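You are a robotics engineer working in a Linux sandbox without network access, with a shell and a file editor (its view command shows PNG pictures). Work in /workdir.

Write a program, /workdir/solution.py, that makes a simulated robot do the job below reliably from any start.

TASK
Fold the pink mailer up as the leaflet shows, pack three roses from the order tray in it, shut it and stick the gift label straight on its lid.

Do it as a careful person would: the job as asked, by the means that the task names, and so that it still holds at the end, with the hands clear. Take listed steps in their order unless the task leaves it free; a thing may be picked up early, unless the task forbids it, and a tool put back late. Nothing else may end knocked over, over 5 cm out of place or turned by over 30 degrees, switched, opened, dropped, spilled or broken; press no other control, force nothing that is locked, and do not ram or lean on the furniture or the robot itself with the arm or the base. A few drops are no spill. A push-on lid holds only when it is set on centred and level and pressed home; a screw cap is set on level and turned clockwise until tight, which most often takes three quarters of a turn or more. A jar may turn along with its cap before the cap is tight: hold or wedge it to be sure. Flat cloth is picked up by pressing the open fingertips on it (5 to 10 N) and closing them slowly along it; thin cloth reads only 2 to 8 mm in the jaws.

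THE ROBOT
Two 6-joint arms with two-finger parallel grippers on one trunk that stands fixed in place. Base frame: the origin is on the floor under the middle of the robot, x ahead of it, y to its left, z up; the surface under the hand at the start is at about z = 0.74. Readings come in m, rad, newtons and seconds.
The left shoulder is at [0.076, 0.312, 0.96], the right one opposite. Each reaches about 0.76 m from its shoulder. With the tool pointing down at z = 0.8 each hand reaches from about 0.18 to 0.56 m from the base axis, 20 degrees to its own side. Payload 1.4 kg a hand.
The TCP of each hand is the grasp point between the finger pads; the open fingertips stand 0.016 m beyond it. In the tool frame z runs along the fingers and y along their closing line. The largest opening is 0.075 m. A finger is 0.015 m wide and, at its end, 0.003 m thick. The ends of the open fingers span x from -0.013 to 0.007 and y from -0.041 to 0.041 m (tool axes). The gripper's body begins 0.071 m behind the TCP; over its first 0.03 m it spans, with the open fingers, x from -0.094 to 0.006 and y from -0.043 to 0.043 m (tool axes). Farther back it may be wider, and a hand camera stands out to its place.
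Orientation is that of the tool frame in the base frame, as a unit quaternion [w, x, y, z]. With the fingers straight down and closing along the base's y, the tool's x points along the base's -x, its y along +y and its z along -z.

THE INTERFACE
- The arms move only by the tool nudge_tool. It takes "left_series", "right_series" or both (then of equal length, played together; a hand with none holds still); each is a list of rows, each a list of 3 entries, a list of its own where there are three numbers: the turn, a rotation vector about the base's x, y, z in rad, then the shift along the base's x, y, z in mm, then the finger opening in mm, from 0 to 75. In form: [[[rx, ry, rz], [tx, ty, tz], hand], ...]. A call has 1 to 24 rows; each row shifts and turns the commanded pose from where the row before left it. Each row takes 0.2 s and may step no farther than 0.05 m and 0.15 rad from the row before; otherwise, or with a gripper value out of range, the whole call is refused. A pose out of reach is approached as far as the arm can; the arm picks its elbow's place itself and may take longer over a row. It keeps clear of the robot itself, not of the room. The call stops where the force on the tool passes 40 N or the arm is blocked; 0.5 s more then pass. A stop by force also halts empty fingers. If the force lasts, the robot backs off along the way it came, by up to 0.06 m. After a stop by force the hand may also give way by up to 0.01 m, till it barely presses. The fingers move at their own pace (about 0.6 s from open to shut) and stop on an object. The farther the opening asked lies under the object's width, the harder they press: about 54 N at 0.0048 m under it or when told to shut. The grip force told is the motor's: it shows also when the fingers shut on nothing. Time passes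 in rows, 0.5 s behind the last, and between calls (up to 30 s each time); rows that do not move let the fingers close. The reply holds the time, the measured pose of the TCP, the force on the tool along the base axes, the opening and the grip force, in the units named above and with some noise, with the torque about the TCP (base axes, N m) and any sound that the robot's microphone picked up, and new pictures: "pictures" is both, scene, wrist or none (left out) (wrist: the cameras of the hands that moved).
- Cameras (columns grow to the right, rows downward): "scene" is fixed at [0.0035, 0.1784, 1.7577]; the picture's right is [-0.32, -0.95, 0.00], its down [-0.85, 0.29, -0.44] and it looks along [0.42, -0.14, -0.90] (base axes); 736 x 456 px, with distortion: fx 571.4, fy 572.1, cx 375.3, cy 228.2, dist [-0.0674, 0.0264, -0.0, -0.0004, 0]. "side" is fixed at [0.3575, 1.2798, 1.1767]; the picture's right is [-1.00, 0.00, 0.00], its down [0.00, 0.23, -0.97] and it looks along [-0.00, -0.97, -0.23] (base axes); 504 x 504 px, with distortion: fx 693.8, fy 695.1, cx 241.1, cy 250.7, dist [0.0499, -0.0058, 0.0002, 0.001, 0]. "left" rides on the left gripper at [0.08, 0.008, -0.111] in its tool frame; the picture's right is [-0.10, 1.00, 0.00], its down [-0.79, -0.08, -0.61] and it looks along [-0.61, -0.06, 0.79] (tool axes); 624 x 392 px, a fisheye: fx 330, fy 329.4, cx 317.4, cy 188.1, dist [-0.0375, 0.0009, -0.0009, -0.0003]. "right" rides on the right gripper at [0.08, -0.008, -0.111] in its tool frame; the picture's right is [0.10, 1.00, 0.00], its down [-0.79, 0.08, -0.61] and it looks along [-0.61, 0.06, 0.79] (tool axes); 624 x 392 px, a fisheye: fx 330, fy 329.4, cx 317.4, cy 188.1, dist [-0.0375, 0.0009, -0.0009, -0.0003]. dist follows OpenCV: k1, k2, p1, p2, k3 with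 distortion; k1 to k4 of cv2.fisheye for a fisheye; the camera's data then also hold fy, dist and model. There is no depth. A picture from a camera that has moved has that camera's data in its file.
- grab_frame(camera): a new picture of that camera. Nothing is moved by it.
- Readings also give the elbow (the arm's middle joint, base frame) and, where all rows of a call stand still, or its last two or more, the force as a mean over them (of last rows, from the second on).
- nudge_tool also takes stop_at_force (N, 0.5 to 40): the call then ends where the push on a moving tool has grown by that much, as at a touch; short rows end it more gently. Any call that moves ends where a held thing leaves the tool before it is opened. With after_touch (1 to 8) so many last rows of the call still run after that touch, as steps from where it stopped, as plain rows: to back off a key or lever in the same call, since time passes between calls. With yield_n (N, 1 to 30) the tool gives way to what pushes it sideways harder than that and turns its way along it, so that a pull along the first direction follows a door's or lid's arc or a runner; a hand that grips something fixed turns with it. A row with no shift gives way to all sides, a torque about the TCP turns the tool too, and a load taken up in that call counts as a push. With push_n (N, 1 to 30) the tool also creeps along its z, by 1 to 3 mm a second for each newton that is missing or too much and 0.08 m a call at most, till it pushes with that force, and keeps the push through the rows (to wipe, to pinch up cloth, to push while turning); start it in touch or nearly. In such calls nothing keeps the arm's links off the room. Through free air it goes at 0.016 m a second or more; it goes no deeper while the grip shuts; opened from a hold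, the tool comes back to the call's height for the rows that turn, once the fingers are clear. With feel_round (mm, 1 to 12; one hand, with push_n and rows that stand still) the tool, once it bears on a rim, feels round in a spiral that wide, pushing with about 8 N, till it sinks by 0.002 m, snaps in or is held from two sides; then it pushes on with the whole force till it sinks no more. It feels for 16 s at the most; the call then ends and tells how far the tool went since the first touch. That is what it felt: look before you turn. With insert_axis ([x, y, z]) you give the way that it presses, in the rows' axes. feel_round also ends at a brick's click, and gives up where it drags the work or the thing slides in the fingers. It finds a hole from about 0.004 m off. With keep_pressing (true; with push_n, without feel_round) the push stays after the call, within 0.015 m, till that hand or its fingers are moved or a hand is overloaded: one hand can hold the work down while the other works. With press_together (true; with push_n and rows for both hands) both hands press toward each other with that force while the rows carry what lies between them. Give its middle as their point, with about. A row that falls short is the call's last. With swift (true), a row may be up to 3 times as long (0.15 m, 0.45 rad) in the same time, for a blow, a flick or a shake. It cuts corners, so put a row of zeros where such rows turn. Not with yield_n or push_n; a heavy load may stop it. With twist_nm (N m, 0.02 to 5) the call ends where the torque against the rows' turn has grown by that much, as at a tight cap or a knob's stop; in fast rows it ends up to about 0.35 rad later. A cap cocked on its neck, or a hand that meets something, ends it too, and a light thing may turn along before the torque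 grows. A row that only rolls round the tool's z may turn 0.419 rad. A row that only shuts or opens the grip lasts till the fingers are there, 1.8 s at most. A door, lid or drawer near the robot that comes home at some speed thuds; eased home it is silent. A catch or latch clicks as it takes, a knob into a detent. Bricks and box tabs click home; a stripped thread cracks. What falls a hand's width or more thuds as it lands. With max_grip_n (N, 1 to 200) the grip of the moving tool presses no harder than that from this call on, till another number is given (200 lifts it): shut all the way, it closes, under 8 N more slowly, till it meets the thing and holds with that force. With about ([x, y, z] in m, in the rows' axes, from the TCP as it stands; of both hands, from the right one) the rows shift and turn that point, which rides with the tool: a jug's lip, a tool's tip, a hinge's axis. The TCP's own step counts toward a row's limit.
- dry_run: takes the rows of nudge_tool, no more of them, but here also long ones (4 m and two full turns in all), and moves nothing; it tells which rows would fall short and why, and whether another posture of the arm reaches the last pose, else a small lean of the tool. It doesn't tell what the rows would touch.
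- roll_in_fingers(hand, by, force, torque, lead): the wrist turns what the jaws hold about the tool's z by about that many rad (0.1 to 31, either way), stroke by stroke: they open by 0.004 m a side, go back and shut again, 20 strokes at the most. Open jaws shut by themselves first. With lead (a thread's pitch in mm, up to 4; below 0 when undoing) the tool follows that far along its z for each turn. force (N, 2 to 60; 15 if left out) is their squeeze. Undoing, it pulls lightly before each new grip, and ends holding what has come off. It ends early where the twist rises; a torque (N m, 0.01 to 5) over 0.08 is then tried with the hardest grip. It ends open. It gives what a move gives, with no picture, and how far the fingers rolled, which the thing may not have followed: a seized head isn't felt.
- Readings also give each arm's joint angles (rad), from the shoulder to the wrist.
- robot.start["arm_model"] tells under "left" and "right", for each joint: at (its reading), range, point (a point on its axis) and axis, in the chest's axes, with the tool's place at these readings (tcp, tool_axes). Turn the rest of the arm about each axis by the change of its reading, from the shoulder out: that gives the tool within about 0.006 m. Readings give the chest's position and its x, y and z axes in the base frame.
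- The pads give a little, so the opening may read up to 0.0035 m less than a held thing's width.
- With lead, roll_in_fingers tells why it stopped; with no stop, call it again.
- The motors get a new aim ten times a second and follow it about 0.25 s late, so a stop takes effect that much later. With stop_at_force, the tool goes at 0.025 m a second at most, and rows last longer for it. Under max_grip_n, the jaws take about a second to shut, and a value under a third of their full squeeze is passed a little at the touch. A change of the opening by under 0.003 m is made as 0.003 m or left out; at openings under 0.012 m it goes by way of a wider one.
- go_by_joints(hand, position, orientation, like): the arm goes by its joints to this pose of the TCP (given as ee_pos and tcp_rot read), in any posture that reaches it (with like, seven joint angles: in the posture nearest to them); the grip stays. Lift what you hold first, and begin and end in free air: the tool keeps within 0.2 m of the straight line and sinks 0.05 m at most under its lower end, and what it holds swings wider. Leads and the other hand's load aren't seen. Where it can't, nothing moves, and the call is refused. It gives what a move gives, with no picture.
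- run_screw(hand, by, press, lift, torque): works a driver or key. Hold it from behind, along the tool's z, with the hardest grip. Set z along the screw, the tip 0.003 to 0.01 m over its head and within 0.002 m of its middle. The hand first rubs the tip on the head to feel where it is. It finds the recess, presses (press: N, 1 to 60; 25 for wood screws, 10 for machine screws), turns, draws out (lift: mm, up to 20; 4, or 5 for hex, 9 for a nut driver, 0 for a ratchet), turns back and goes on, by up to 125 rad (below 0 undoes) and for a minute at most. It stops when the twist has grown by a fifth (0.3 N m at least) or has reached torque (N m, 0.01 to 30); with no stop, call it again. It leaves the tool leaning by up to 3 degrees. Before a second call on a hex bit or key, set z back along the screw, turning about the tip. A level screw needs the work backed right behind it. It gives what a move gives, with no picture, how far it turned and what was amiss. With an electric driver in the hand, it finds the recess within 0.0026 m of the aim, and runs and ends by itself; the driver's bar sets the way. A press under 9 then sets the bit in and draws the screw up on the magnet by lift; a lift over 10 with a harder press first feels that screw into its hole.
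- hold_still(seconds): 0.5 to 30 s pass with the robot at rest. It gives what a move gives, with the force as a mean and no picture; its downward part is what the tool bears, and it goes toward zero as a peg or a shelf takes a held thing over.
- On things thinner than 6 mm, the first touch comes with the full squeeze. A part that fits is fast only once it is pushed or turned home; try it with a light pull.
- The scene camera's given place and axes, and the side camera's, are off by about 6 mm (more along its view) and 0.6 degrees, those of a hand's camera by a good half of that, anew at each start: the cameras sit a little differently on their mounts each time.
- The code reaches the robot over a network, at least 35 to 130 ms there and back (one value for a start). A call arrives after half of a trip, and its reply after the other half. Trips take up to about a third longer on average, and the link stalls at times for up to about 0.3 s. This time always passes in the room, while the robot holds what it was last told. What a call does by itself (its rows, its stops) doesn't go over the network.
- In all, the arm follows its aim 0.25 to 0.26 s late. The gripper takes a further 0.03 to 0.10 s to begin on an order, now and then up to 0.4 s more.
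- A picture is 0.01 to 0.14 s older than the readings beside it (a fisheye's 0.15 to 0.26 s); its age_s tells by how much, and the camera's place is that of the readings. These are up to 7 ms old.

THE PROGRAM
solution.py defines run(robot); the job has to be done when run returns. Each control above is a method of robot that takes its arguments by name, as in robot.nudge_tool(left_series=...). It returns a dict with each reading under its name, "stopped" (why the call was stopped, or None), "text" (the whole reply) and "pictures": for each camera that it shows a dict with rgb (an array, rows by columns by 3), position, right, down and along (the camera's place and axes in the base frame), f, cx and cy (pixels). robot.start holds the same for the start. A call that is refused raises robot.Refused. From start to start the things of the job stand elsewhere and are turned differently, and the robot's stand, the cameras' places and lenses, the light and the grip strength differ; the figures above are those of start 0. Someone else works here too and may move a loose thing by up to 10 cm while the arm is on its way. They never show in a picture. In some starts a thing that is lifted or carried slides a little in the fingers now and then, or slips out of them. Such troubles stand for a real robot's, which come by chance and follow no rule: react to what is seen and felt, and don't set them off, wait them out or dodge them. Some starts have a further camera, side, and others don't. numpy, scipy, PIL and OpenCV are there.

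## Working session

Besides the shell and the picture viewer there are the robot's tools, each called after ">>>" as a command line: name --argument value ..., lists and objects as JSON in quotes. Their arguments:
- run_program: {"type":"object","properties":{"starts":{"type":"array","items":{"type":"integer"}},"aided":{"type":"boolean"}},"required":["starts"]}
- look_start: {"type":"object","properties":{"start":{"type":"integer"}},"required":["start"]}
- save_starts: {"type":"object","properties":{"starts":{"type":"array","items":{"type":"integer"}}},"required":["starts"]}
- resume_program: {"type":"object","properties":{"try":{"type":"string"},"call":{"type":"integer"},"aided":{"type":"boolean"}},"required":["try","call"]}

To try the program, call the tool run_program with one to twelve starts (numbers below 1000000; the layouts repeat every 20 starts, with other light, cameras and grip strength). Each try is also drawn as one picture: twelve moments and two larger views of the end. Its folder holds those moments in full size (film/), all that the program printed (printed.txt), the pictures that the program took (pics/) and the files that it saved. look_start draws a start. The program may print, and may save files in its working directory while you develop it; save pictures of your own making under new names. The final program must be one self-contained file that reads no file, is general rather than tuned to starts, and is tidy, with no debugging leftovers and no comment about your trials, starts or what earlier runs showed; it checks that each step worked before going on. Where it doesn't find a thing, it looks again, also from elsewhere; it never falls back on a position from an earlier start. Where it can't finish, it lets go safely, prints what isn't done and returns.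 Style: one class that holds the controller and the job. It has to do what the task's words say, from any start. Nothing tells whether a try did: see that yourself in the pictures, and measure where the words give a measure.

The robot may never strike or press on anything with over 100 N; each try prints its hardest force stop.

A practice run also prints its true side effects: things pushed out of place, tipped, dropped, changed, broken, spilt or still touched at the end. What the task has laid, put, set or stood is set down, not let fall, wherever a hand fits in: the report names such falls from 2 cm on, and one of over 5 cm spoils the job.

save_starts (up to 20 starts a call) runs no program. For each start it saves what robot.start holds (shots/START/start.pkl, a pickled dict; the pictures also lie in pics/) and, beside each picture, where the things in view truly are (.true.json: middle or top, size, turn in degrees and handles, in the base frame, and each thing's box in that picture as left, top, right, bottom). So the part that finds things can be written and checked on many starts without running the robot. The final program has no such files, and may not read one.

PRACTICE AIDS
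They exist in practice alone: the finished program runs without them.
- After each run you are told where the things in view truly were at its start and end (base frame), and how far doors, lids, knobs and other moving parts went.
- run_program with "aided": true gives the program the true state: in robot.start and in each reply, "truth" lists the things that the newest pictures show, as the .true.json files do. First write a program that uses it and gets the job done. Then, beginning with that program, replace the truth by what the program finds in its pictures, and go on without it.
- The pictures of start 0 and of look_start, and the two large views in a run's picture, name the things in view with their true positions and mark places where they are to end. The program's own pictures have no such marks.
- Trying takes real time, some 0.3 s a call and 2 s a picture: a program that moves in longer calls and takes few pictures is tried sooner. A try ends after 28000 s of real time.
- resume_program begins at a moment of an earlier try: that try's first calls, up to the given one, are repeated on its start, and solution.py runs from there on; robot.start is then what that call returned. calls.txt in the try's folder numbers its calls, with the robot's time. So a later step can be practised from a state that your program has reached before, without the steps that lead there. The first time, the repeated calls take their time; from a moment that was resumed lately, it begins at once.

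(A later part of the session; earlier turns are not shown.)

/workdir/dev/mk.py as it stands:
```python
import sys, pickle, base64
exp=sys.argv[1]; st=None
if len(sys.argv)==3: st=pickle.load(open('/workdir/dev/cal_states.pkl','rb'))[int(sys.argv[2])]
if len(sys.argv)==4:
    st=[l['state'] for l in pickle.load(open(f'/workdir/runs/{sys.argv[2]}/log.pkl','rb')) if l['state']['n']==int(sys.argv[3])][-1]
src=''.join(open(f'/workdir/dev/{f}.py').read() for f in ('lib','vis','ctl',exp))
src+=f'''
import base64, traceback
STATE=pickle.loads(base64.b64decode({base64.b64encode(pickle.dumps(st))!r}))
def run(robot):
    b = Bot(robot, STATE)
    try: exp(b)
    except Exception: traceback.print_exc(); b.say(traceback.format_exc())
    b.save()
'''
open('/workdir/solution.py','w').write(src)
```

```bash
cd /workdir && cat src/g_job.py src/z_dev.py exp/y2.py
```

```text
    # ------------------------------------------------------------------ the job

    def slide(self, sides, place, pull):
        """The hands that hold the mailer slide it to this origin and yaw."""
        paths = {side: [] for side in sides}
        for side, share in product(sides, np.linspace(0.1, 1, 10)):
            last = (paths[side] or [self.way[side]])[-1]
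            way = self.turned(self.way[side], 2, share * np.degrees(place[1] - self.yaw), (0, 0, 0))
            point = way.point + share * (place[0] - self.origin)
            ahead = (point - last.point) / max(np.linalg.norm(point - last.point), 0.001)
            paths[side].append(way._replace(point=point, force=way.force + pull * ahead, speed=6))
        self.move(paths, hold=2)
        self.origin, self.yaw = place

    def make_room(self, holder, *paths, own=()):
        """The holding hand slides the mailer to where the other can follow these paths, and itself later its own."""
        place = self.best_place([(-holder, path) for path in paths] + [(holder, path) for path in (*own, [self.way[holder]])])
        if place:
            out = np.maximum(-holder * self.to_mailer(place[0]), 0) * [0, -holder, 0]
            self.travel(-holder, self.shifted(self.aside(-holder), out))
            self.hold_down(holder, 2)
            self.slide([holder], place, 0.5)
            self.hold_down(holder)
            self.look(-holder)

    def lay_out_blank(self):
        """Both hands slide the flat blank to where there is room to fold it."""
        flat, grip = self.fold, self.path_grip_ear(LEFT, 19)
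        paths = [(RIGHT, self.path_press(RIGHT, *ON_BASE)), (LEFT, self.path_pry_ear(LEFT)), (LEFT, grip),
                 (LEFT, self.path_lift_wall(LEFT, grip[-1])), (RIGHT, self.path_press(RIGHT, *ON_FLAP))]
        self.fold = {**flat, ('wall', BACK): 24}
        paths.append((LEFT, self.path_turn_lid_over(LEFT)))
        self.fold = {**flat, ('wall', BACK): 95, 'tilt': 75, 'lift': 25}
        paths += [(LEFT, self.path_tip_over(LEFT)), (RIGHT, [self.on_front_wall(RIGHT, share) for share in (0, 0.3, 1)])]
        self.fold = flat
        place = self.best_place(paths)
        for _ in range(3):
            if not place or np.linalg.norm(place[0] - self.origin) + 0.15 * abs(place[1] - self.yaw) < 0.02:
                return
            for side in NAME:
                self.press(side, (0, 110, 3), (0, -5, 15), 6)
            self.slide(NAME, place, 2.5)
            for side in NAME:
                self.release(side)
            self.travel(RIGHT, self.aside(RIGHT))
            self.look(LEFT)

    def pry_ear(self, attempt):
        path = self.path_pry_ear(LEFT, (10, 9, 11, 8, 12, 9)[attempt])
        self.play(LEFT, path[:2])
        self.settle(LEFT)
        self.go(LEFT, *path[2:])
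        self.look(LEFT, {('ear', BACK, LEFT): 19})

    def lift_back_wall(self, _):
        ear = ('ear', BACK, LEFT)
        self.until(lambda: self.fold[ear] > 9, self.pry_ear, 'the back ear does not lift', 6)
        path = self.path_grip_ear(LEFT, self.fold[ear])
        if self.grip(LEFT, [self.drawn(path[0], 40), *path]):
            self.go(LEFT, *self.path_lift_wall(LEFT, path[-1]))
        self.look(LEFT, {ear: 35, ('wall', BACK): 24})

    def turn_lid_over(self, _):
        self.play(LEFT, self.path_turn_lid_over(LEFT))
        self.wait(10)
        self.go(LEFT, *self.path_leave_wall(LEFT))
        self.look(LEFT, {('wall', BACK): 98, ('ear', BACK, LEFT): -40, ('ear', BACK, RIGHT): -20})

    def tip_over(self, _):
        self.play(LEFT, self.path_tip_over(LEFT))
        self.origin = self.to_base((25, 0, 0))
        self.look(LEFT, {'tilt': 78, 'lift': 20, ('wall', BACK): 85})

    def raise_front_wall(self, _):
        self.until(lambda: self.fold['tilt'] > 55, self.tip_over, 'the mailer does not stay on its lid')
        if self.grip(RIGHT, [self.on_front_wall(RIGHT, 0, 60, height=height) for height in (80, 25)]):
            path = [self.on_front_wall(RIGHT, share) for share in np.linspace(0.1, 1, 10)]
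            self.go(RIGHT, *path, path[-1]._replace(force=3 * path[-1].force))
            self.hold_down(RIGHT)
            self.fold.update({'tilt': 0, 'lift': 0, ('wall', FRONT): 87})
        self.look(LEFT, {part: self.fold[part] for part in ('tilt', 'lift', ('wall', BACK))})

    def raise_walls(self):
        """Stands the back wall up, and the front wall, which the right hand goes on holding."""
        back = ('wall', BACK)
        self.press(RIGHT, *ON_BASE)
        self.look(LEFT)
        self.until(lambda: self.fold[back] > 14, self.lift_back_wall, 'the back wall does not lift')
        self.play(LEFT, self.path_flatten_ear(LEFT))
        self.release(RIGHT)
        self.press(RIGHT, *ON_FLAP)
        self.look(LEFT, {('ear', BACK, LEFT): 10, back: self.fold[back]})
        self.until(lambda: self.fold[back] > 70, self.turn_lid_over, 'the back wall does not stay up')
        self.release(RIGHT)
        self.travel(RIGHT, self.aside(RIGHT))
        self.until(lambda: self.fold['wall', FRONT] > 70, self.raise_front_wall, 'the front wall is not up')

    def nudge_back_wall(self, side, attempt):
        back = ('wall', BACK)
        self.play(side, self.path_nudge_wall(side, 87 + attempt if self.fold[back] < 87 else 90 - attempt))
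        self.look(side, {back: 87})

    def fold_ear(self, side, end, attempt):
        way_in, way_out = self.path_fold_ear(side, end, 162 + 6 * attempt)
        self.play(side, way_in)
        self.wait(3 + 6 * attempt)
        self.go(side, *way_out)
        self.look(side, {('ear', end, side): 85})

    def roll_side_wall(self, side):
        path = self.path_roll(side)
        self.travel(side, path[0])
        if self.fold['outer', side] < 15:
            hold, held_at, moved = self.way[-side]._replace(speed=4), self.tip(-side), self.tip_up(side)
            self.go(side, *(self.shifted(way, moved) for way in path[1:3]))
            self.move({side: [self.shifted(path[3], moved)], -side: [hold]})
            self.origin = self.to_base((self.tip(-side) - held_at) * [1, 1, 0])
            path = self.path_roll(side)[4:]
        self.go(side, *path)

    def lock_side_wall(self, side, _):
        """Rolls the side wall over the ears, and strokes and presses its inner leaf down till its tabs click home."""
        path = self.path_stroke(side)
        if self.fold['outer', side] < 80:
            self.roll_side_wall(side)
        else:
            self.play(side, self.path_take_side_wall(side, -12, 30, 33))
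        self.go(side, path[0], path[1], hold=5, max_grip_n=20)
        rolled = 7 < self.gap(side) < 11
        for first in (2, 0, 0, 0):
            if rolled and self.clicks < 2:
                self.go(side, *path[first:])
        self.release(side, 28, 60)
        self.go(side, self.at(side, (-55, 90, 135), (0, -33, 0), 28), max_grip_n=200)
        self.look(side, {('outer', side): 90, ('top', side): 78, ('inner', side): 101})
        if self.clicks < 2 and self.fold['outer', side] > 80:
            self.press(side, *ON_LEAF)
            self.release(side, draw=30)

    def lock_side(self, side):
        """Folds one side's ears in and locks its wall over them."""
        self.make_room(-side, self.path_roll(side), *(sum(self.path_fold_ear(side, end), []) for end in (BACK, FRONT)),
                       self.path_press(side, *ON_LEAF))
        for end in (BACK, FRONT):
            self.until(lambda: self.fold['ear', end, side] > 74, lambda attempt: self.fold_ear(side, end, attempt),
                       'an ear does not stay folded in', 4)
        self.until(lambda: abs(self.fold['wall', BACK] - 87) < 3.5, lambda attempt: self.nudge_back_wall(side, attempt),
                   'the back wall does not stand upright', 6)
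        self.clicks = 0
        self.until(lambda: self.clicks >= 2, lambda attempt: self.lock_side_wall(side, attempt),
                   f'the {NAME[side]} wall does not lock', 4)
        self.fold.update({('top', side): 80, ('inner', side): 99, ('ear', BACK, side): 90, ('ear', FRONT, side): 90})
        self.look(side)

    def take_side_wall(self, side, *place):
        """A hand takes hold of its side's locked wall and presses the mailer on the table."""
        for _ in range(3):
            if self.grip(side, self.path_take_side_wall(side, *place), 6, 12):
                return self.hold_down(side)
            self.look(side)
        raise self.Failed('the mailer cannot be held')

    def hand_over(self, side, *place):
        """This hand takes the mailer over from the other."""
        self.make_room(-side, self.path_take_side_wall(side, *place))
        self.take_side_wall(side, *place)
        self.release(-side, 28, 70)
        self.look(-side)

    def fold_mailer(self):
        self.lay_out_blank()
        self.raise_walls()
        self.lock_side(LEFT)
        self.hand_over(LEFT, -5, 28, 33)
        self.lock_side(RIGHT)

    def inside(self, place):
        return (np.abs(self.to_mailer(place)[:2]) < (54, 85)).all()

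    def seek_roses(self, attempt):
        """Looks for the roses that are not packed: on the tray, and then all over the table."""
        middle, half = self.things['tray'].middle, 0.14
        if attempt:
            self.park(LEFT)
            scene = self.scene_view()
            self.find_tray([scene])
            places = [place for place in self.find_roses([scene], (0.42, 0.25), 0.32) if not self.inside(place)]
            middle = min(places or [middle], key=lambda place: np.linalg.norm(place - middle))
        self.note_roses([place for place in self.find_roses([self.look_at(LEFT, middle + [0, 0, 0.06])], middle, half)
                         if not self.inside(place)])

    def take_rose(self, lean):
        """Lifts the farthest rose; tells whether it is in the fingers."""
        self.roses = []
        self.until(lambda: self.roses, self.seek_roses, 'no rose is found')
        number = np.argmax(np.linalg.norm(self.roses - self.shoulder(LEFT), axis=1))
        place = self.roses[number]
        down = min((self.on_rose(place, spin, lean, 64, 2, 12) for spin in sorted(range(-150, 151, 10), key=abs)),
                   key=lambda way: self.awkward(LEFT, [way, self.eased(way, 80)], 'tray', f'rose {number}'))
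        self.travel(LEFT, self.eased(self.drawn(down, 45), 25))
        if self.from_above([self.hand_view(LEFT)], 0.035, place, (0.012, 0.012), 0.002)[1]['red'].mean() < 0.5:
            return False
        self.go(LEFT, down, hold=2)
        self.settle(LEFT)
        self.go(LEFT, down._replace(gap=0), hold=8, max_grip_n=10)
        held = 30 < self.gap(LEFT) < 56
        self.go(LEFT, self.eased(down._replace(gap=0 if held else 64), 80, 15))
        return held

    def pack_rose(self, slot):
        if self.take_rose(slot[3]):
            self.load[LEFT] = 38
            self.play(LEFT, self.path_set_rose(slot))
            self.load[LEFT] = 0
            way_out = self.path_set_rose(slot, self.gap(LEFT) + 7)[::-1]
            self.go(LEFT, *way_out[:1] * 3, *way_out)
        view = self.look_at(LEFT, self.to_base((0, 0, 50)))
        self.look(LEFT)
        self.packed = sum(map(self.inside, self.find_roses([view], self.origin, 0.11)))

    def pack_roses(self):
        self.make_room(LEFT, self.path_take_side_wall(RIGHT), own=map(self.path_set_rose, SLOTS))
        self.release(LEFT, 28, 70)
        self.look(LEFT)
        for number, slot in enumerate(SLOTS):
            self.until(lambda: self.packed > number, lambda _: self.pack_rose(slot), 'a rose is not in the mailer', 5)
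        self.note_roses([])
        self.go(LEFT, self.way[LEFT], max_grip_n=200)

    def bend_wing(self, side):
        if self.grip(side, [self.on_wing(side, self.fold['wing', side], 50, draw) for draw in (90, 0)]):
            self.go(side, *self.path_bend_wing(side))
            self.release(side, 30, 80)
        self.look(side, {('wing', side): 35, 'lid': self.fold['lid']})

    def pinch_wing(self, side, attempt):
        way_in, way_out = self.path_pinch_wing(side)
        self.play(side, way_in, hold=5 + 15 * attempt)
        self.go(side, *way_out)
        self.look(side, {('wing', side): 94, 'lid': self.fold['lid']})

    def fold_wing(self, side):
        wing = ('wing', side)
        self.make_room(-side, [self.on_wing(side, 0, 50, 90)], self.path_bend_wing(side), sum(self.path_pinch_wing(side), []))
        self.until(lambda: self.fold[wing] > 20, lambda _: self.bend_wing(side), 'a wing of the lid does not bend')
        self.until(lambda: self.fold[wing] > 89, lambda attempt: self.pinch_wing(side, attempt),
                   'a wing of the lid does not stay folded in')

    def bend_tuck(self, _):
        lid, tuck = self.fold['lid'], self.fold['tuck']
        if self.grip(RIGHT, [self.on_tuck(RIGHT, lid, tuck, 60, radius) for radius in (80, 33)]):
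            path = self.path_bend_tuck(RIGHT)
            self.go(RIGHT, *path[:-2])
            self.wait(8)
            self.go(RIGHT, *path[-2:])
            self.release(RIGHT, 40, 55)
        self.look(RIGHT, {'lid': -8, 'tuck': 65})

    def lower_lid(self, _):
        self.play(RIGHT, self.path_lower_lid(RIGHT))
        self.look(RIGHT, {'lid': 39, 'tuck': self.fold['tuck']})

    def shut_lid(self, _):
        self.until(lambda: self.fold['lid'] > 25, self.lower_lid, 'the lid does not come down')
        self.play(RIGHT, self.path_shut_lid(RIGHT))
        self.look(RIGHT, {'lid': 90, 'tuck': 89})

    def shut_mailer(self):
        self.take_side_wall(RIGHT)
        self.look(LEFT)
        self.fold_wing(LEFT)
        self.hand_over(LEFT)
        self.make_room(LEFT, [self.on_tuck(RIGHT, 0, 0, 60, 80)], self.path_bend_tuck(RIGHT))
        self.until(lambda: self.fold['tuck'] > 50, self.bend_tuck, 'the tuck does not stay bent')
        self.fold_wing(RIGHT)
        upright, self.fold = self.fold, {**self.fold, 'lid': 39}
        shutting, self.fold = self.path_shut_lid(RIGHT), upright
        self.make_room(LEFT, self.path_lower_lid(RIGHT), shutting, self.path_lay_label(self.label_hold(), self.to_base(LABEL_PLACE)),
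                       own=[self.path_press(LEFT, *ON_RIDGE)])
        self.release(LEFT, 28, 70)
        self.look(LEFT)
        self.press(LEFT, *ON_RIDGE)
        self.look(RIGHT)
        self.until(lambda: self.fold['lid'] > 85, self.shut_lid, 'the lid does not stay shut')
        self.release(LEFT)
        self.look(LEFT)

    def seek_label(self, attempt):
        if attempt:
            self.park(RIGHT)
            self.find_label([self.scene_view()])
        place, yaw = self.label
        return self.find_label([self.look_at(RIGHT, place)], place, (0.16, 0.16), 0.001, np.degrees(yaw) + np.arange(-7, 7.5, 0.5))

    def take_label(self):
        """Peels the label off the feeder by the end that stands out; gives the hold."""
        if not any(map(self.seek_label, range(3))):
            raise self.Failed('the label is not found')
        hold = self.label_hold()
        self.play(RIGHT, [self.on_label(*self.label, hold, u, z, 24) for u, z in ((-70, 25), (-26, 1))])
        self.settle(RIGHT)
        self.go(RIGHT, self.on_label(*self.label, hold, -25, 6), hold=6, max_grip_n=30)
        self.go(RIGHT, *(self.on_label(*self.label, hold, u, z, speed=4) for u, z in PEEL))
        return hold

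    def stick_label(self):
        hold, middle = self.take_label(), self.to_base(LABEL_PLACE)
        self.load[RIGHT] = 50
        self.travel(RIGHT, self.path_lay_label(hold, middle)[0])
        self.load[RIGHT] = 0
        self.settle(RIGHT)
        self.look_at(LEFT, middle + [0, 0, 0.05])
        self.go(RIGHT, *self.path_lay_label(hold, middle))
        for u in (20, 0, -15, -30):
            path = [way._replace(gap=24) for way in self.path_press(LEFT, np.add(LABEL_PLACE, (u, 0, 5)), (0, 5, 20), 6)]
            if u > 0:
                self.play(LEFT, path)
                self.go(RIGHT, *(self.on_label(middle, self.yaw, hold, u, z, 12, 3) for u, z in (*[(-26, 13)] * 4, (-38, 16), (-55, 18))))
                self.travel(RIGHT, self.aside(RIGHT))
            self.go(LEFT, *path[1:], path[-1], *path[2:0:-1])
        self.release(LEFT)
        self.look_at(LEFT, middle)

import pickle, base64, traceback, time
np.set_printoptions(precision=1, suppress=True, linewidth=200)
TN = {'front wall': ('wall', FRONT), 'back wall': ('wall', BACK), 'lid': 'lid', 'tuck flap': 'tuck'}
for _s, _n in NAME.items():
    TN.update({_n + ' front ear': ('ear', FRONT, _s), _n + ' back ear': ('ear', BACK, _s), _n + ' outer wall': ('outer', _s), _n + ' wall top': ('top', _s), _n + ' inner wall': ('inner', _s), _n + ' lid wing': ('wing', _s)})
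SHORT = {v: ''.join(w[0] for w in k.split()) for k, v in TN.items()}; SHORT.update(tuck='tk', tilt='tilt', lift='lift', roll='roll')
def plain(x):
    if isinstance(x, (Way, Block, View)): return ['#' + type(x).__name__, *map(plain, x)]
    if isinstance(x, dict): return {k: plain(v) for k, v in x.items()}
    if isinstance(x, (list, tuple)): return type(x)(map(plain, x))
    if isinstance(x, np.ndarray) and x.ndim == 3 and x.dtype == np.uint8: return ['#png', cv2.imencode('.png', x)[1].tobytes()]
    if isinstance(x, np.ndarray) and x.ndim == 2 and x.dtype == bool: return ['#mask', cv2.imencode('.png', np.uint8(x))[1].tobytes()]
    return x
def rich(x):
    if isinstance(x, list) and x and isinstance(x[0], str) and x[0][:1] == '#':
        if x[0] == '#png': return cv2.imdecode(np.frombuffer(x[1], np.uint8), 1)
        if x[0] == '#mask': return cv2.imdecode(np.frombuffer(x[1], np.uint8), 0) > 0
        return globals()[x[0][1:]](*map(rich, x[1:]))
    if isinstance(x, dict): return {k: rich(v) for k, v in x.items()}
    if isinstance(x, (list, tuple)): return type(x)(map(rich, x))
    return x
def r0(x): return str(np.round(x).astype(int).tolist()).replace(' ', '')
class Stop(BaseException): pass
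class Spy:
    def __init__(s, robot, dev): s.__dict__.update(r=robot, d=dev)
    def __getattr__(s, name):
        f = getattr(s.r, name)
        if name in ('start', 'Refused'): return f
        def call(**kw):
            o = f(**kw); s.d.n += 1; s.d.note(o)
            if name not in ('dry_run', 'grab_frame'):
                extra = [l for l in o['text'].split('\n') if not l.startswith(('t:', 'left_', 'right_', 'chest', 'stops so far', 'left joints', 'right joints'))]
                if extra: s.d.say('   !!', s.d.n, str(extra)[:300])
            return o
        return call
class Dev(Packer):
    def __init__(s, robot, state=None):
        s.txt = open('log.txt', 'w'); s.pk = open('log.pkl', 'wb'); s.n = 0; s.true = {}; s.shown = {}; s.T = {}; s.last_truth = []
        super().__init__(robot); s.robot = Spy(robot, s)
        if state: s.__dict__.update(state)
        s.note(robot.start)
    def say(s, *a): print(*a, file=s.txt, flush=True)
    def note(s, o):
        if not o.get('truth'): return
        s.last_truth = o['truth']; s.T.update({t['name']: t for t in o['truth']})
        roses = [t for t in o['truth'] if t['name'] == 'rose']
        if roses: s.T['roses'] = roses
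        T = {t['name'][12:]: t for t in o['truth'] if t['name'].startswith('pink mailer')}
        s.true.update({TN[k]: t['now'] for k, t in T.items() if k in TN})
        m = T.get('')
        if m:
            y = np.radians(m['yaw'] + 90); U = np.array([np.cos(y), np.sin(y), 0])
            if abs(m['tilt']) < 2:
                def uz(n): p = (np.array(T[n]['pivot']) - m['centre']) * 1000; return complex(p @ U, p[2])
                for n in T:
                    if 'back wall' not in T and n in ('left back ear', 'right back ear', 'lid'): s.true['wall', BACK] = np.degrees(np.angle(uz(n) - 54))
                    if 'front wall' not in T and n in ('left front ear', 'right front ear'): s.true['wall', FRONT] = np.degrees(np.angle(-np.conj(uz(n) + 54)))
                w = np.exp(1j * np.radians(s.true.get(('wall', BACK), 0)))
                for n in T:
                    if 'lid' not in T and n in ('left lid wing', 'right lid wing', 'tuck flap'): s.true['lid'] = np.degrees(np.angle((uz(n) - 54 - 57.3 * w) / w))
            c, sn = s.unit(m['tilt'])
            K = {'front wall': (54 - 108 * c, 0), 'back wall': (54, 0), 'left outer wall': (54 - 54 * c, 88.3), 'right outer wall': (54 - 54 * c, -88.3)}
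            a = [(54 - 54 * c, 0)] + [v for k, v in K.items() if k in T]; b = [m['centre'][:2]] + [T[k]['pivot'][:2] for k in K if k in T]
            a = np.array(a) / 1000 @ [1, 1j]; b = np.array(b) @ [1, 1j]
            y = np.angle(np.sum((b - b.mean()) * np.conj(a - a.mean())) + 0.003 * np.exp(1j * y)); o = b.mean() - a.mean() * np.exp(1j * y)
            g = getattr(s, 'gauge', (0, 0)); o = o * np.exp(1j * g[1]) + g[0]; s.pose = np.array([o.real, o.imag, 0.74]), y + g[1]; s.true.update(tilt=m['tilt'], lift=round(1000 * (m['centre'][2] - .7415) - 54 * sn) * (m['tilt'] > 3))
    def news(s):
        now = {SHORT[k]: round(v) for k, v in s.true.items()}
        if hasattr(s, 'pose'): now['box'] = r0([*s.to_mailer(s.pose[0])[:2], np.degrees(s.pose[1] - s.yaw)])
        out = ' '.join(f'{k}={v}' for k, v in sorted(now.items()) if s.shown.get(k, 0) != v); s.shown = now
        return out
    def state(s): return {k: v for k, v in s.__dict__.items() if k not in ('robot', 'reply', 'pk', 'txt')}
    def mark(s, tag, **kw):
        pickle.dump(plain(dict(tag=tag, n=s.n, state=s.state(), reply={k: v for k, v in s.reply.items() if k != 'pictures'}, **kw)), s.pk); s.pk.flush()
    def move(s, paths, hold=0, **options):
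        st = [f for f in traceback.extract_stack()[:-1] if f.name not in ('go', 'move')]
        tag = st[-1].name
        if getattr(s, 'watch', 0) and tag != 'travel' and s.last_truth: options.setdefault('pictures', 'wrist')
        super().move(paths, hold, **options); t = s.news()
        for h, p in paths.items():
            tip = s.tip(h)
            if tag != 'travel' or getattr(s, 'loud', 0): s.say(f"{s.n} {tag} {NAME[h][0]} {r0(tip)} d={r0(tip - s.to_mailer(p[-1].point))} F={r0(np.array(s.reply[NAME[h] + '_contact_force']) @ s.rot(2, s.yaw))} g={s.gap(h):.1f} {t}"); t = ''
        if t: s.say(s.n, tag, t)
    def snap(s, cam='side'):
        if cam in s.robot.start['pictures'] or cam in getattr(s, 'cams', ()): s.robot.grab_frame(camera=cam)
    def fit_errors(s, sights):
        ok = super().fit_errors(sights); s.say('fit', ok, np.array(s.last_score), s.news())
        if not ok: s.mark('sights', sights=sights)
        elif hasattr(s, 'pose'): d = s.yaw - s.pose[1]; s.gauge = s.origin[:2] @ [1, 1j] - s.pose[0][:2] @ [1, 1j] * np.exp(1j * d), d; s.pose = s.origin, s.yaw
        return ok
    def survey(s, views):
        ok = super().survey(views); s.mark('survey', views=views[:1] if ok or len(views) == 1 else views); return ok
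    def fit_mailer(s, views, changed):
        who = traceback.extract_stack()[-3].name; s.mark('fit', views=views, changed=changed, who=who); s.say(s.n, 'LOOK', who, s.news())
        s.origin, s.yaw = s.pose; s.fold.update(s.true)
        if s.fold['tilt'] < 5: s.fold['tilt'] = 0
        s.news(); s.mark(who)
    def look_at(s, side, target):
        v = super().look_at(side, target); s.mark('at', view=v, target=target, who=traceback.extract_stack()[-2].name); return v
    def find_roses(s, views, middle, half):
        r = super().find_roses(views, middle, half); g = getattr(s, 'gauge', (0, 0))
        T = [(t['centre'][:2] @ np.array([1, 1j]) * np.exp(1j * g[1]) + g[0], t['tilt']) for t in s.T.get('roses', [])]
        s.say(s.n, 'roses', [r0(s.to_mailer(p)[:2]) for p in r], 'true', [r0([*s.to_mailer(np.array([p.real, p.imag, 0]))[:2], t]) for p, t in T]); return r
    def tip_up(s, side):
        r = super().tip_up(side); s.say('   edge', r0(s.last_score)); return r
    def best_place(s, *a):
        p = super().best_place(*a); s.say('place', r0([*s.origin[:2] * 1000, np.degrees(s.yaw)]), p and r0([*p[0][:2] * 1000, np.degrees(p[1])]), r0(s.last_score)); return p
    def route(s, side, start, goal, gap):
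        c = super().route(side, start, goal, gap); room = s.clearance(side, np.linspace(c[:-1], c[1:], 15, axis=1), gap).ravel()
        if room.min() < min(8, room[0] - 2, room[-1] - 2): s.say('   tight route', NAME[side], r0([room[0], room.min(), room[-1], room.argmin()]))
        return c
def run(robot):
    st = rich(pickle.loads(base64.b64decode(STATE)))
    if st: st = min(st, key=lambda x: np.abs(np.r_[x[0]['left_joint angles'], x[0]['right_joint angles']] - np.r_[robot.start['left_joint angles'], robot.start['right_joint angles']]).sum())[1]
    b = Exp(robot, st)
    if not st: b.cams = list(robot.start['pictures'])
    try: b.exp()
    except Stop: b.say('stop')
    except Exception as e: b.say('EXC', repr(e), [f'{f.name}:{f.lineno}' for f in traceback.extract_tb(e.__traceback__)][2:])
    b.say('end t', b.reply['t'], 'cpu', round(time.process_time()))
class Exp(Dev):
    def exp(s):
        s.watch = 1
        for f in ('calibrate', 'fold_mailer', 'pack_roses', 'shut_mailer', 'stick_label'): getattr(s, f)(); s.mark(f); s.say('=====', f, s.n, s.reply['t'])
```

```bash
cd /workdir && cat off.py tmp/ds.py tmp/ev.py mk.py ed.py sm; ls tmp/ds | wc -l; df -h . | tail -1
```

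```text
"""offline helpers: from off import *"""
import sys, pickle, json, glob, io, time
sys.path.insert(0, '/workdir'); sys.path.append('/workdir/dev')
import mk
from mont import mont
from mk import marks
_src = mk.source() + open('/workdir/src/z_dev.py').read()
open('/workdir/tmp/whole.py', 'w').write(_src)
exec(compile(_src, '/workdir/tmp/whole.py', 'exec'), globals())
np.set_printoptions(precision=1, suppress=True, linewidth=200)
class Fake:
    class Refused(Exception): pass
    def __init__(s, n): s.start = pickle.load(open(f'/workdir/shots/{n}/start.pkl', 'rb'))
    def grab_frame(s, camera): return s.start
def bot(x=.35, y=0, yaw=0, n=5):
    b = Packer(Fake(n)); b.origin = np.array([x, y, .74]); b.yaw = np.radians(yaw); return b
def setfold(b, **kw):
    for k in b.fold:
        n = k if isinstance(k, str) else k[0]
        if n == 'wall': n = 'front' if k[1] == FRONT else 'back'
        if n in kw: b.fold[k] = kw[n]
def truth(n):
    T = {}
    for f in glob.glob(f'/workdir/shots/{n}/pics/*.true.json'):
        j = json.load(open(f)); j = j['things'] if isinstance(j, dict) else j
        for t in j: T[(t['name'], *np.round(t['centre'], 2)) if t['name'] == 'rose' else t['name']] = t
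    return T

_B = None
def revive(m):
    global _B
    _B = _B or Fake(5)
    m = rich(m); b = Packer(_B); b.__dict__.update(m['state']); b.reply = m['reply']; return b, m
def runs(prefix): return sorted((d.split('/')[-1] for p in prefix.split() for d in glob.glob(f'/workdir/runs/{p}*')))
def draw(b, v, things=True, mask=True):
    im = v.picture['rgb'][..., ::-1].copy()
    if mask and v.hidden is not None: cv2.drawContours(im, cv2.findContours(np.uint8(v.hidden), cv2.RETR_LIST, cv2.CHAIN_APPROX_NONE)[0], -1, (255, 255, 0), 1)
    for k, t in (b.things.items() if things else []):
        c = np.array([[-1, -1, -1], [-1, 1, -1], [-1, 1, -.06], [-1, -1, -.06]] if k == 'leaflet' else [[1, 1, 1], [1, -1, 1], [-1, -1, 1], [-1, 1, 1]])
        if k != 'trunk': cv2.polylines(im, [np.int32(b.project(v, t.middle + c * t.half @ t.axes.T))], True, (0, 255, 0), 1)
    return im
def load(f): return revive(pickle.load(open(f, 'rb')))
def wire(b, v, im=None, col=(0, 255, 0)):
    im = v.picture['rgb'][..., ::-1].copy() if im is None else im
    for p, o in OUTLINE.items():
        pts = np.vstack([np.linspace(a, c, 5)[:-1] for a, c in zip(o, np.roll(o, -1, 0))])
        P = b.to_base(b.spot(p, np.c_[pts, np.full(len(pts), 1.5)]))
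        cv2.polylines(im, [np.int32(np.clip(b.project(v, P), -3000, 3000) * 8)], True, col, 1, cv2.LINE_AA, 3)
    return im
def settrue(b): b.origin, b.yaw = b.pose; b.fold = {**b.fold, **b.true}
from off import *
import os
os.makedirs('tmp/ds', exist_ok=True)
for run in runs(sys.argv[1]):
    out = []
    for m in marks(run):
        if m['tag'] == 'fit':
            for k in ('rests',): m['state'].pop(k, 0)
            pickle.dump(m, open(f"tmp/ds/{run}_{m['n']:03d}_{m['who']}.pkl", 'wb')); out.append(m['n'])
    print(run, len(out))
"""ev.py RUN... : runs the estimator on recorded looks, chained; ev.py -v LOOK... draws"""
import os; os.environ['OMP_NUM_THREADS'] = os.environ['OPENBLAS_NUM_THREADS'] = '1'
from off import *
from multiprocessing import Pool
cv2.setNumThreads(1)
def one(f, prev=None):
    b, m = load(f)
    if prev and not m.get('own'):
        est, old = prev
        for k in b.fold:
            if k in m['changed'] and m['changed'][k] == old.get(k): m['changed'][k] = est[k]
            if k in m['changed'] and m['who'] != 'raise_front_wall' or b.fold[k] == old.get(k): b.fold[k] = est[k]
    t = time.time(); ok = b.fit_mailer(m['views'], m['changed']); t = time.time() - t
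    fresh = {TN[x['name'][12:]] for x in b.last_truth if x['name'][12:] in TN}
    err = {SHORT[k]: b.fold[k] - v for k, v in b.true.items() if v < 120}
    if hasattr(b, 'pose'): err.update(zip(('u', 'v', 'yaw'), -np.r_[b.to_mailer(b.pose[0])[:2], np.degrees(b.pose[1] - b.yaw)]))
    return dict(f=f[7:-4], who=m['who'], ok=ok, t=t, err=err, prev=prev, misfit=b.misfit, cam=b.last_score, changed=[SHORT[k] for k in m['changed']], true={SHORT[k]: v for k, v in b.true.items()}, fresh={SHORT[k] for k in fresh}), b, m
def job(run):
    R, prev = [], None
    for f in sorted(glob.glob(f'tmp/ds/{run}_*')):
        r, b, m = one(f, prev); prev = dict(b.fold), dict(b.true); R.append(r)
    return R
def line(r, lim=2.5): return f"{r['f'].replace('_start', 's')} {r['ok']:d} {r['misfit'][0]:.2f}/{r['misfit'][1]} " + ' '.join(f"{k}{'*' * (k in r['changed'])}{'?' * (k in r['true'] and k not in r['fresh'])}={r['true'].get(k, 0):.0f}{e:+.0f}" for k, e in r['err'].items() if abs(e) > lim)
if __name__ == '__main__':
    if sys.argv[1] == '-v':
        ims = []; P = {r['f']: r['prev'] for r in pickle.load(open('tmp/ev.pkl', 'rb'))}
        for f in [f for p in sys.argv[2:] for f in sorted(glob.glob(f'tmp/ds/{p.replace("s", "_start", 1)}*'))]:
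            r, b, m = one(f, P.get(f[7:-4])); print(line(r), r['cam'] * 1000); ims += [wire(b, v, draw(b, v, False)) for v in m['views']]
        mont(ims, 'tmp/a.png', 3, 624, 392)
    else:
        R = sum(Pool(2).map(job, runs(' '.join(sys.argv[1:])), 1), []); pickle.dump(R, open('tmp/ev.pkl', 'wb'))
        for r in R:
            if not r['ok'] or r['misfit'][1] or max([0] + [abs(e) / (4 if k in ('u', 'v', 'yaw', 'bw') else 6 if k in r['changed'] else 12) for k, e in r['err'].items()]) > float(os.environ.get('K', 1)): print(line(r, 3.5))
        print(*(f"{k}={'/'.join(map(str, np.percentile([r['err'][k] for r in R if k in r['err']], [5, 50, 95]).round(1)))}" for k in sorted({k for r in R for k in r['err']})), 'time', np.mean([r['t'] for r in R]), 'misfit', 100 * np.percentile([r['misfit'][0] for r in R], [50, 90, 99]))
"""mk.py EXP [RUN:TAG-or-CALL ...]"""
import sys, pickle, base64, glob
def source(): return ''.join(open(f).read() for f in sorted(glob.glob('/workdir/src/[a-y]_*.py')))
def marks(run):
    with open(sorted(glob.glob(f'/workdir/runs/{run}') or glob.glob(f'/workdir/runs/{run}*'))[0] + '/log.pkl', 'rb') as f:
        while True:
            try: yield pickle.load(f)
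            except EOFError: return
if __name__ == '__main__':
    st = []
    for a in sys.argv[2:]:
        run, key = a.split(':')
        l = [l for l in marks(run) if key in (str(l['n']), l['tag'])][-1]
        st.append((l['reply'], l['state'])); print(run, 'call', l['n'], l['tag'])
    src = source() + open('/workdir/src/z_dev.py').read() + open(f'/workdir/exp/{sys.argv[1]}.py').read() + f'\nSTATE = {base64.b64encode(pickle.dumps(st))!r}\n'
    compile(src, 'solution.py', 'exec'); open('/workdir/solution.py', 'w').write(src)
"""from ed import *: sub(old, new) in whichever source holds it; put(text) replaces methods by name"""
import glob, re
FILES = sorted(glob.glob('/workdir/src/*.py'))
def sub(old, new, count=1):
    hits = [(f, open(f).read()) for f in FILES if old in open(f).read()]
    n = sum(s.count(old) for _, s in hits)
    if n != count and count: print(f'!! {n} hits for', old[:70]); return
    for f, s in hits: open(f, 'w').write(s.replace(old, new))
def span(s, name):
    m = re.search(r'^(    @\w+\n)?    def %s\(.*?\n(?=\n*(    [@d#]|\S|\Z))' % name, s, re.S | re.M)
    return m and m.span()
def put(text, after=None):
    for part in re.split(r'\n\n(?=    [@d])', text.strip('\n')):
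        name = re.search(r'def (\w+)', part)[1]
        for key, add in ((name, 0), (after, 1)):
            f = next((f for f in FILES[:-1] if key and span(open(f).read(), key)), None)
            if f:
                s = open(f).read(); a, b = span(s, key)
                open(f, 'w').write((s[:b] + '\n' if add else s[:a]) + part + '\n' + s[b:]); break
        else: print('!! no place for', name)
        after = name
def drop(*names):
    for name in names:
        f = next(f for f in FILES[:-1] if span(open(f).read(), name)); s = open(f).read(); a, b = span(s, name); open(f, 'w').write(s[:a - 1] + s[b:])
def show(*names):
    for name in names:
        for f in FILES[:-1]:
            s = open(f).read()
            if span(s, name): print(s[slice(*span(s, name))])
if __name__ == '__main__':
    import sys; show(*sys.argv[1:])
#!/usr/bin/env python3
import sys, glob, re, itertools
for d in sorted(x for p in sys.argv[1:] for x in glob.glob(f'/workdir/runs/{p}*')):
    L = open(d + '/log.txt').read().split('\n'); who = [l.split()[2] for l in L if ' LOOK ' in l]
    usual = dict(fold_ear=2, pack_rose=3, shut_mailer=2, raise_walls=1)
    rep = [f'{k}x{n}' for k, g in itertools.groupby(who) if (n := len(list(g))) > usual.get(k, 1)]
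    print(d.split('/')[-1], *rep, 'clicks', [l.split()[1] for l in L if 'click' in l], 'thuds', [l.split()[1] for l in L if 'thud' in l], 'hard places', [l.split()[-1] for l in L if l.startswith('place') and int(l.split(',')[-1][:-1]) > 150], *[l[:200] for l in L if l.startswith(('EXC', 'end', '   tight', 'Not'))])
448
/dev/vda        252G  5.4G   76G   7% /
```

```bash
cd /workdir && ls tmp/ds | sed 's/_[0-9]*_[a-z_]*.pkl//' | uniq -c | tr '\n' ' '; time K=1.5 ./py tmp/ev.py 074 075 076 078 2>&1 | cut -c1-220
```

```text
     18 074_start12      18 074_start15      18 074_start5      15 075_start12      21 075_start15      10 075_start18      15 075_start5      19 076_start12      23 076_start18      41 076_start5      38 076_start9      42 078_start0      44 078_start13      22 078_start17      13 078_start18      43 078_start2      42 078_start7       4 078_start8       2 080_start17 074s12_219_tip_over 1 0.03/0 rbe?=-15-13 lbe=-0-16 v=0-6
074s5_214_raise_front_wall 1 0.01/0 rbe=-16-21 lbe?=-16-10
074s5_224_make_room 1 0.01/0 rbe=-16-21 lbe?=-16-4
074s5_234_fold_ear 1 0.01/0 rbe=-16-21
074s5_244_fold_ear 1 0.01/0 rbe=-16-21 lfe*=96-4
074s5_253_nudge_back_wall 1 0.01/0 rbe=-16-19 lfe=96-4
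074s5_262_nudge_back_wall 1 0.01/0 rbe=-16-19
075s12_244_tip_over 1 0.03/0 rbe?=-23-13 lfe=0-4 lbe=-2-18 v=0-16
075s12_258_raise_front_wall 1 0.01/0 rbe=-17-20 lbe?=-2-10
075s12_269_fold_ear 1 0.01/0 rbe=-17-20 rlw=0+4
075s12_279_fold_ear 1 0.01/0 rbe=-17-21
075s12_288_nudge_back_wall 1 0.02/0 rbe=-17-20 rlw=0+4
075s12_303_roll_side_wall 1 0.02/0 rbe=-17-20 rlw=0+5 lfe=89+10 tk?=0+4
075s15_347_roll_side_wall 1 0.02/0 rbe?=89-6 rfe?=89+9 rwt*?=52-39 riw*?=62+41 lfe=90+5 tk?=1+4
075s18_221_raise_front_wall 1 0.07/30 rfe=2-4 fw=-123+211 rbe=-15-28 l=68-68 lbe?=-29-4 u=0+95
075s18_234_raise_front_wall 0 0.32/60 rfe=1-4 row=2-5 fw?=-71+159 rbe=-12-31 bw*?=119-24 lift*?=34-32 l?=37-37 lbe?=-29-4 u=0+34 v=0-47 yaw=0-16
075s5_255_fold_ear 1 0.01/0 rbe=-17-19
075s5_265_fold_ear 1 0.01/0 rbe=-17-19
075s5_290_roll_side_wall 1 0.01/0 rbe=-17-16 lfe=89+9 lwt*?=53-40 liw*?=61+41 tk?=0+4
076s12_212_tip_over 1 0.03/0 rbe?=-28-5 lbe=-3-17 v=0-14
076s18_236_raise_front_wall 1 0.01/0 rbe=-20-24 lwt?=-0+4 lbe?=-23-10
076s18_246_make_room 1 0.01/0 rbe=-20-23 lbe?=-23-9
076s18_256_fold_ear 1 0.01/0 rbe=-20-22
076s18_266_fold_ear 1 0.01/0 rbe=-20-20 rlw=0+4
076s18_275_nudge_back_wall 1 0.01/0 rbe=-20-20
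076s18_293_roll_side_wall 1 0.01/0 lfe=89+8 rbe=-20-18 lwt*?=81-101 rlw=0+4 lbe?=90-7
076s18_380_roll_side_wall 1 0.03/0 rfe?=89+17 rwt*?=26+49 lfe=90+4 riw*?=72+44 liw=98+4 rbe?=89-9 l=-0-4 tk?=1+4
076s18_395_roll_side_wall 1 0.03/0 rfe?=88+18 row*?=77-26 rwt*?=13+69 lfe=89+7 riw*=56+61 liw=94+9 rbe?=88-7 l=-0-4 tk?=1+4
076s5_227_fold_ear 1 0.01/0 rbe=-18-18 lbe*?=84-4
076s5_237_fold_ear 1 0.01/0 rbe=-18-19 lbe?=84-4
076s5_246_nudge_back_wall 1 0.01/0 rbe=-18-18
076s5_329_roll_side_wall 1 0.03/0 rfe?=90+11 riw*?=98+9 rbe?=90-9 lfe=90+6
076s5_455_pinch_wing 1 0.02/0 rfe=90+4 lfe?=90+6 lwt?=82-4 llw*=58-15 rlw=0+4
076s9_199_turn_lid_over 1 0.00/0 rbe*=-39+11
076s9_355_roll_side_wall 1 0.02/0 rbe?=90-9 rwt*?=81+12 rfe?=90+14
078s0_190_tip_over 1 0.04/0 lbe?=-21-13 v=0-8
078s0_232_fold_ear 1 0.01/0 rbe=-19-18
078s0_248_roll_side_wall 1 0.01/0 lfe=90+6 low*?=90-4 lwt*?=81+6 lbe?=90-9 liw*?=98+4 rbe=-19-18
078s0_320_roll_side_wall 1 0.03/0 lbe=90+5 rfe?=89-90 riw*?=58+40 rwt*?=51-40
078s0_338_roll_side_wall 1 0.03/0 lfe=90+4 lbe=90+5 rfe?=90-90 riw*=101+12
078s0_361_roll_side_wall 1 0.04/0 lfe=90+4 lbe=90+5 rfe?=90-90 riw*=101+17 rwt*?=78-6
078s13_202_turn_lid_over 1 0.01/0 rbe*=-34-10
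078s13_213_tip_over 1 0.04/0 lfe=0+4 fw=0-4 lbe=-6-20 lift*?=12+4 rbe?=-30-12 u=0-4 v=0-6
078s13_226_raise_front_wall 1 0.01/0 lbe?=-6-19 rbe=-18-26 rlw=0+4
078s13_236_make_room 1 0.02/0 lbe?=-6-17 rbe=-18-25 rlw=0+4
078s13_247_fold_ear 1 0.02/0 rbe=-18-26 rlw=0+5
078s13_257_fold_ear 1 0.01/0 rbe=-18-26 rlw=0+5
078s13_266_nudge_back_wall 1 0.02/0 rbe=-18-26 rlw=0+5
078s13_288_roll_side_wall 1 0.01/0 lfe=89+6 liw*?=55-44 lwt*?=52+41 rbe=-18-25 rlw=0+4
078s13_302_roll_side_wall 1 0.02/0 lfe=90+6 liw*?=98+7 lbe?=90-7 rbe=-18-23 rlw=0+5 tk?=1+4
078s13_308_lock_side 1 0.02/0 rbe=-18-22 llw?=-1+4 rlw=0+5 tk?=1+4
078s13_320_hand_over 1 0.04/0 lfe=90+6 rbe?=-18-22 llw=-1+4 tk?=1+5
078s13_330_make_room 1 0.04/0 lfe=90+6 rbe?=-18-22 llw=-1+5 tk?=1+5
078s13_383_roll_side_wall 1 0.04/0 lfe=90+5 rwt*?=81+10 rfe?=90+8 rbe?=90-8 llw=-1+4 tk?=1+8
078s17_214_raise_front_wall 1 0.01/0 lbe?=-20-13 rbe=-19-22
078s17_224_make_room 1 0.01/0 lbe?=-20-11 rbe=-19-20
078s17_234_fold_ear 1 0.01/0 rbe=-19-19
078s17_244_fold_ear 1 0.01/0 lfe*=41-42 rbe=-19-16
078s17_275_roll_side_wall 1 0.01/0 lwt*?=80+11 lbe?=90-9 low*?=90-7 lfe=90+9 rbe=-19-15
078s17_345_roll_side_wall 1 0.05/0 rfe?=83-6 riw*=1-21 rwt*?=21+81 liw=99-5 lwt=81+6 lbe=90+5 lfe=90+4 rbe?=89-6
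078s17_363_roll_side_wall 0 0.15/60 riw*=-1-19 rwt*=12+91 liw=99-4 row*=33+16 tilt?=24-24 lift?=21-22 lwt=81+6 lbe=90+5 lfe=90+4 rbe?=89-6 u=0+5 v=0+57 yaw=0-4
078s17_382_roll_side_wall 1 0.03/30 rfe=71+5 riw*?=2-20 rwt*?=54+9 liw=98-4 lwt=82+5 lbe=90+6
078s18_224_raise_front_wall 1 0.01/0 rbe=-19-21 lbe?=-23-12
078s18_234_make_room 1 0.01/0 rbe=-19-21 lbe?=-23-10
078s18_244_fold_ear 1 0.01/0 rbe=-19-21
078s18_254_fold_ear 1 0.01/0 rbe=-19-21 u=0+4
078s18_263_nudge_back_wall 1 0.01/0 rbe=-19-20
078s2_221_raise_front_wall 1 0.01/0 rbe=-19-20 lbe?=-18-15
078s2_231_make_room 1 0.01/0 rbe=-19-19 lbe?=-18-14
078s2_356_roll_side_wall 1 0.03/0 rfe?=90+14 riw*?=99+10 lfe=90+7 rbe?=90-8 lwt=83-4 tk?=1+4
078s7_218_raise_front_wall 1 0.01/0 rbe=-19-21 lbe?=-10-9
078s7_228_make_room 1 0.01/0 rbe=-19-21 lbe?=-10-7
078s7_239_fold_ear 1 0.01/0 rbe=-19-21 lbe*?=82-4
078s7_249_fold_ear 1 0.01/0 rbe=-19-20 lbe?=82-4 lfe*=96-8
078s7_258_nudge_back_wall 1 0.01/0 rbe=-19-19 lbe?=82-4 lfe=96-8
078s7_281_roll_side_wall 1 0.01/0 rbe=-19-18 lbe?=90-10 liw*?=98+5 lwt*?=81+5
078s7_358_roll_side_wall 1 0.03/0 rbe?=90-8 rfe?=90+11 riw*?=99+9 lfe=90+4
078s7_635_shut_mailer 1 0.05/0 rfe=90+4 lfe=90+4 tk?=88-5 u=0+8
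bw=-1.6/0.5/1.9 fw=-2.1/-0.8/0.7 l=-2.8/-0.1/2.0 lbe=-10.9/0.2/5.5 lfe=-2.8/0.6/6.9 lift=-2.3/-0.7/0.0 liw=-1.2/0.5/3.6 llw=-1.6/0.0/2.4 low=-2.4/-0.2/1.8 lwt=-3.3/0.1/2.1 rbe=-21.0/0.1/1.7 rfe=-2.5/-0.2/5.1 riw=-1.3/0.2
real	3m8.100s
user	6m7.962s
sys	0m2.227s
```

```bash
cd /workdir && ./py tmp/ev.py -v 078s7_635 078s7_598 075s12_244 2>&1 | cut -c1-300
```

```text
078s7_635_shut_mailer 1 0.05/0 rfe=90+4 lfe=90+4 tk?=88-5 u=0+8 [-1.4  1.2 -0.5  5.2  6.4 -4.5  1.1 -1.1  0.5 -1.9 -7.1 -8.   0.3 -0.1 -0.  -2.3 -5.1  0.4]
078s7_598_shut_mailer 1 0.03/0 rfe=90+4 lfe=90+5 u=0+6 [-1.2  0.8 -1.1  5.6  5.2 -5.   0.9 -0.7  0.2 -0.3 -3.8 -5.4  0.3 -0.1  0.  -1.3 -4.8  0.7]
075s12_244_tip_over 1 0.03/0 rbe?=-23-13 row=0-3 rlw?=0+3 lfe=0-4 lbe=-2-18 v=0-16 [ 0.1  0.1  0.1  2.1  3.1  0.9 -0.1  0.1 -0.2  2.5 -1.7 -1.4 -0.1 -0.1  0.1 -2.5 -0.1  1.6]
```

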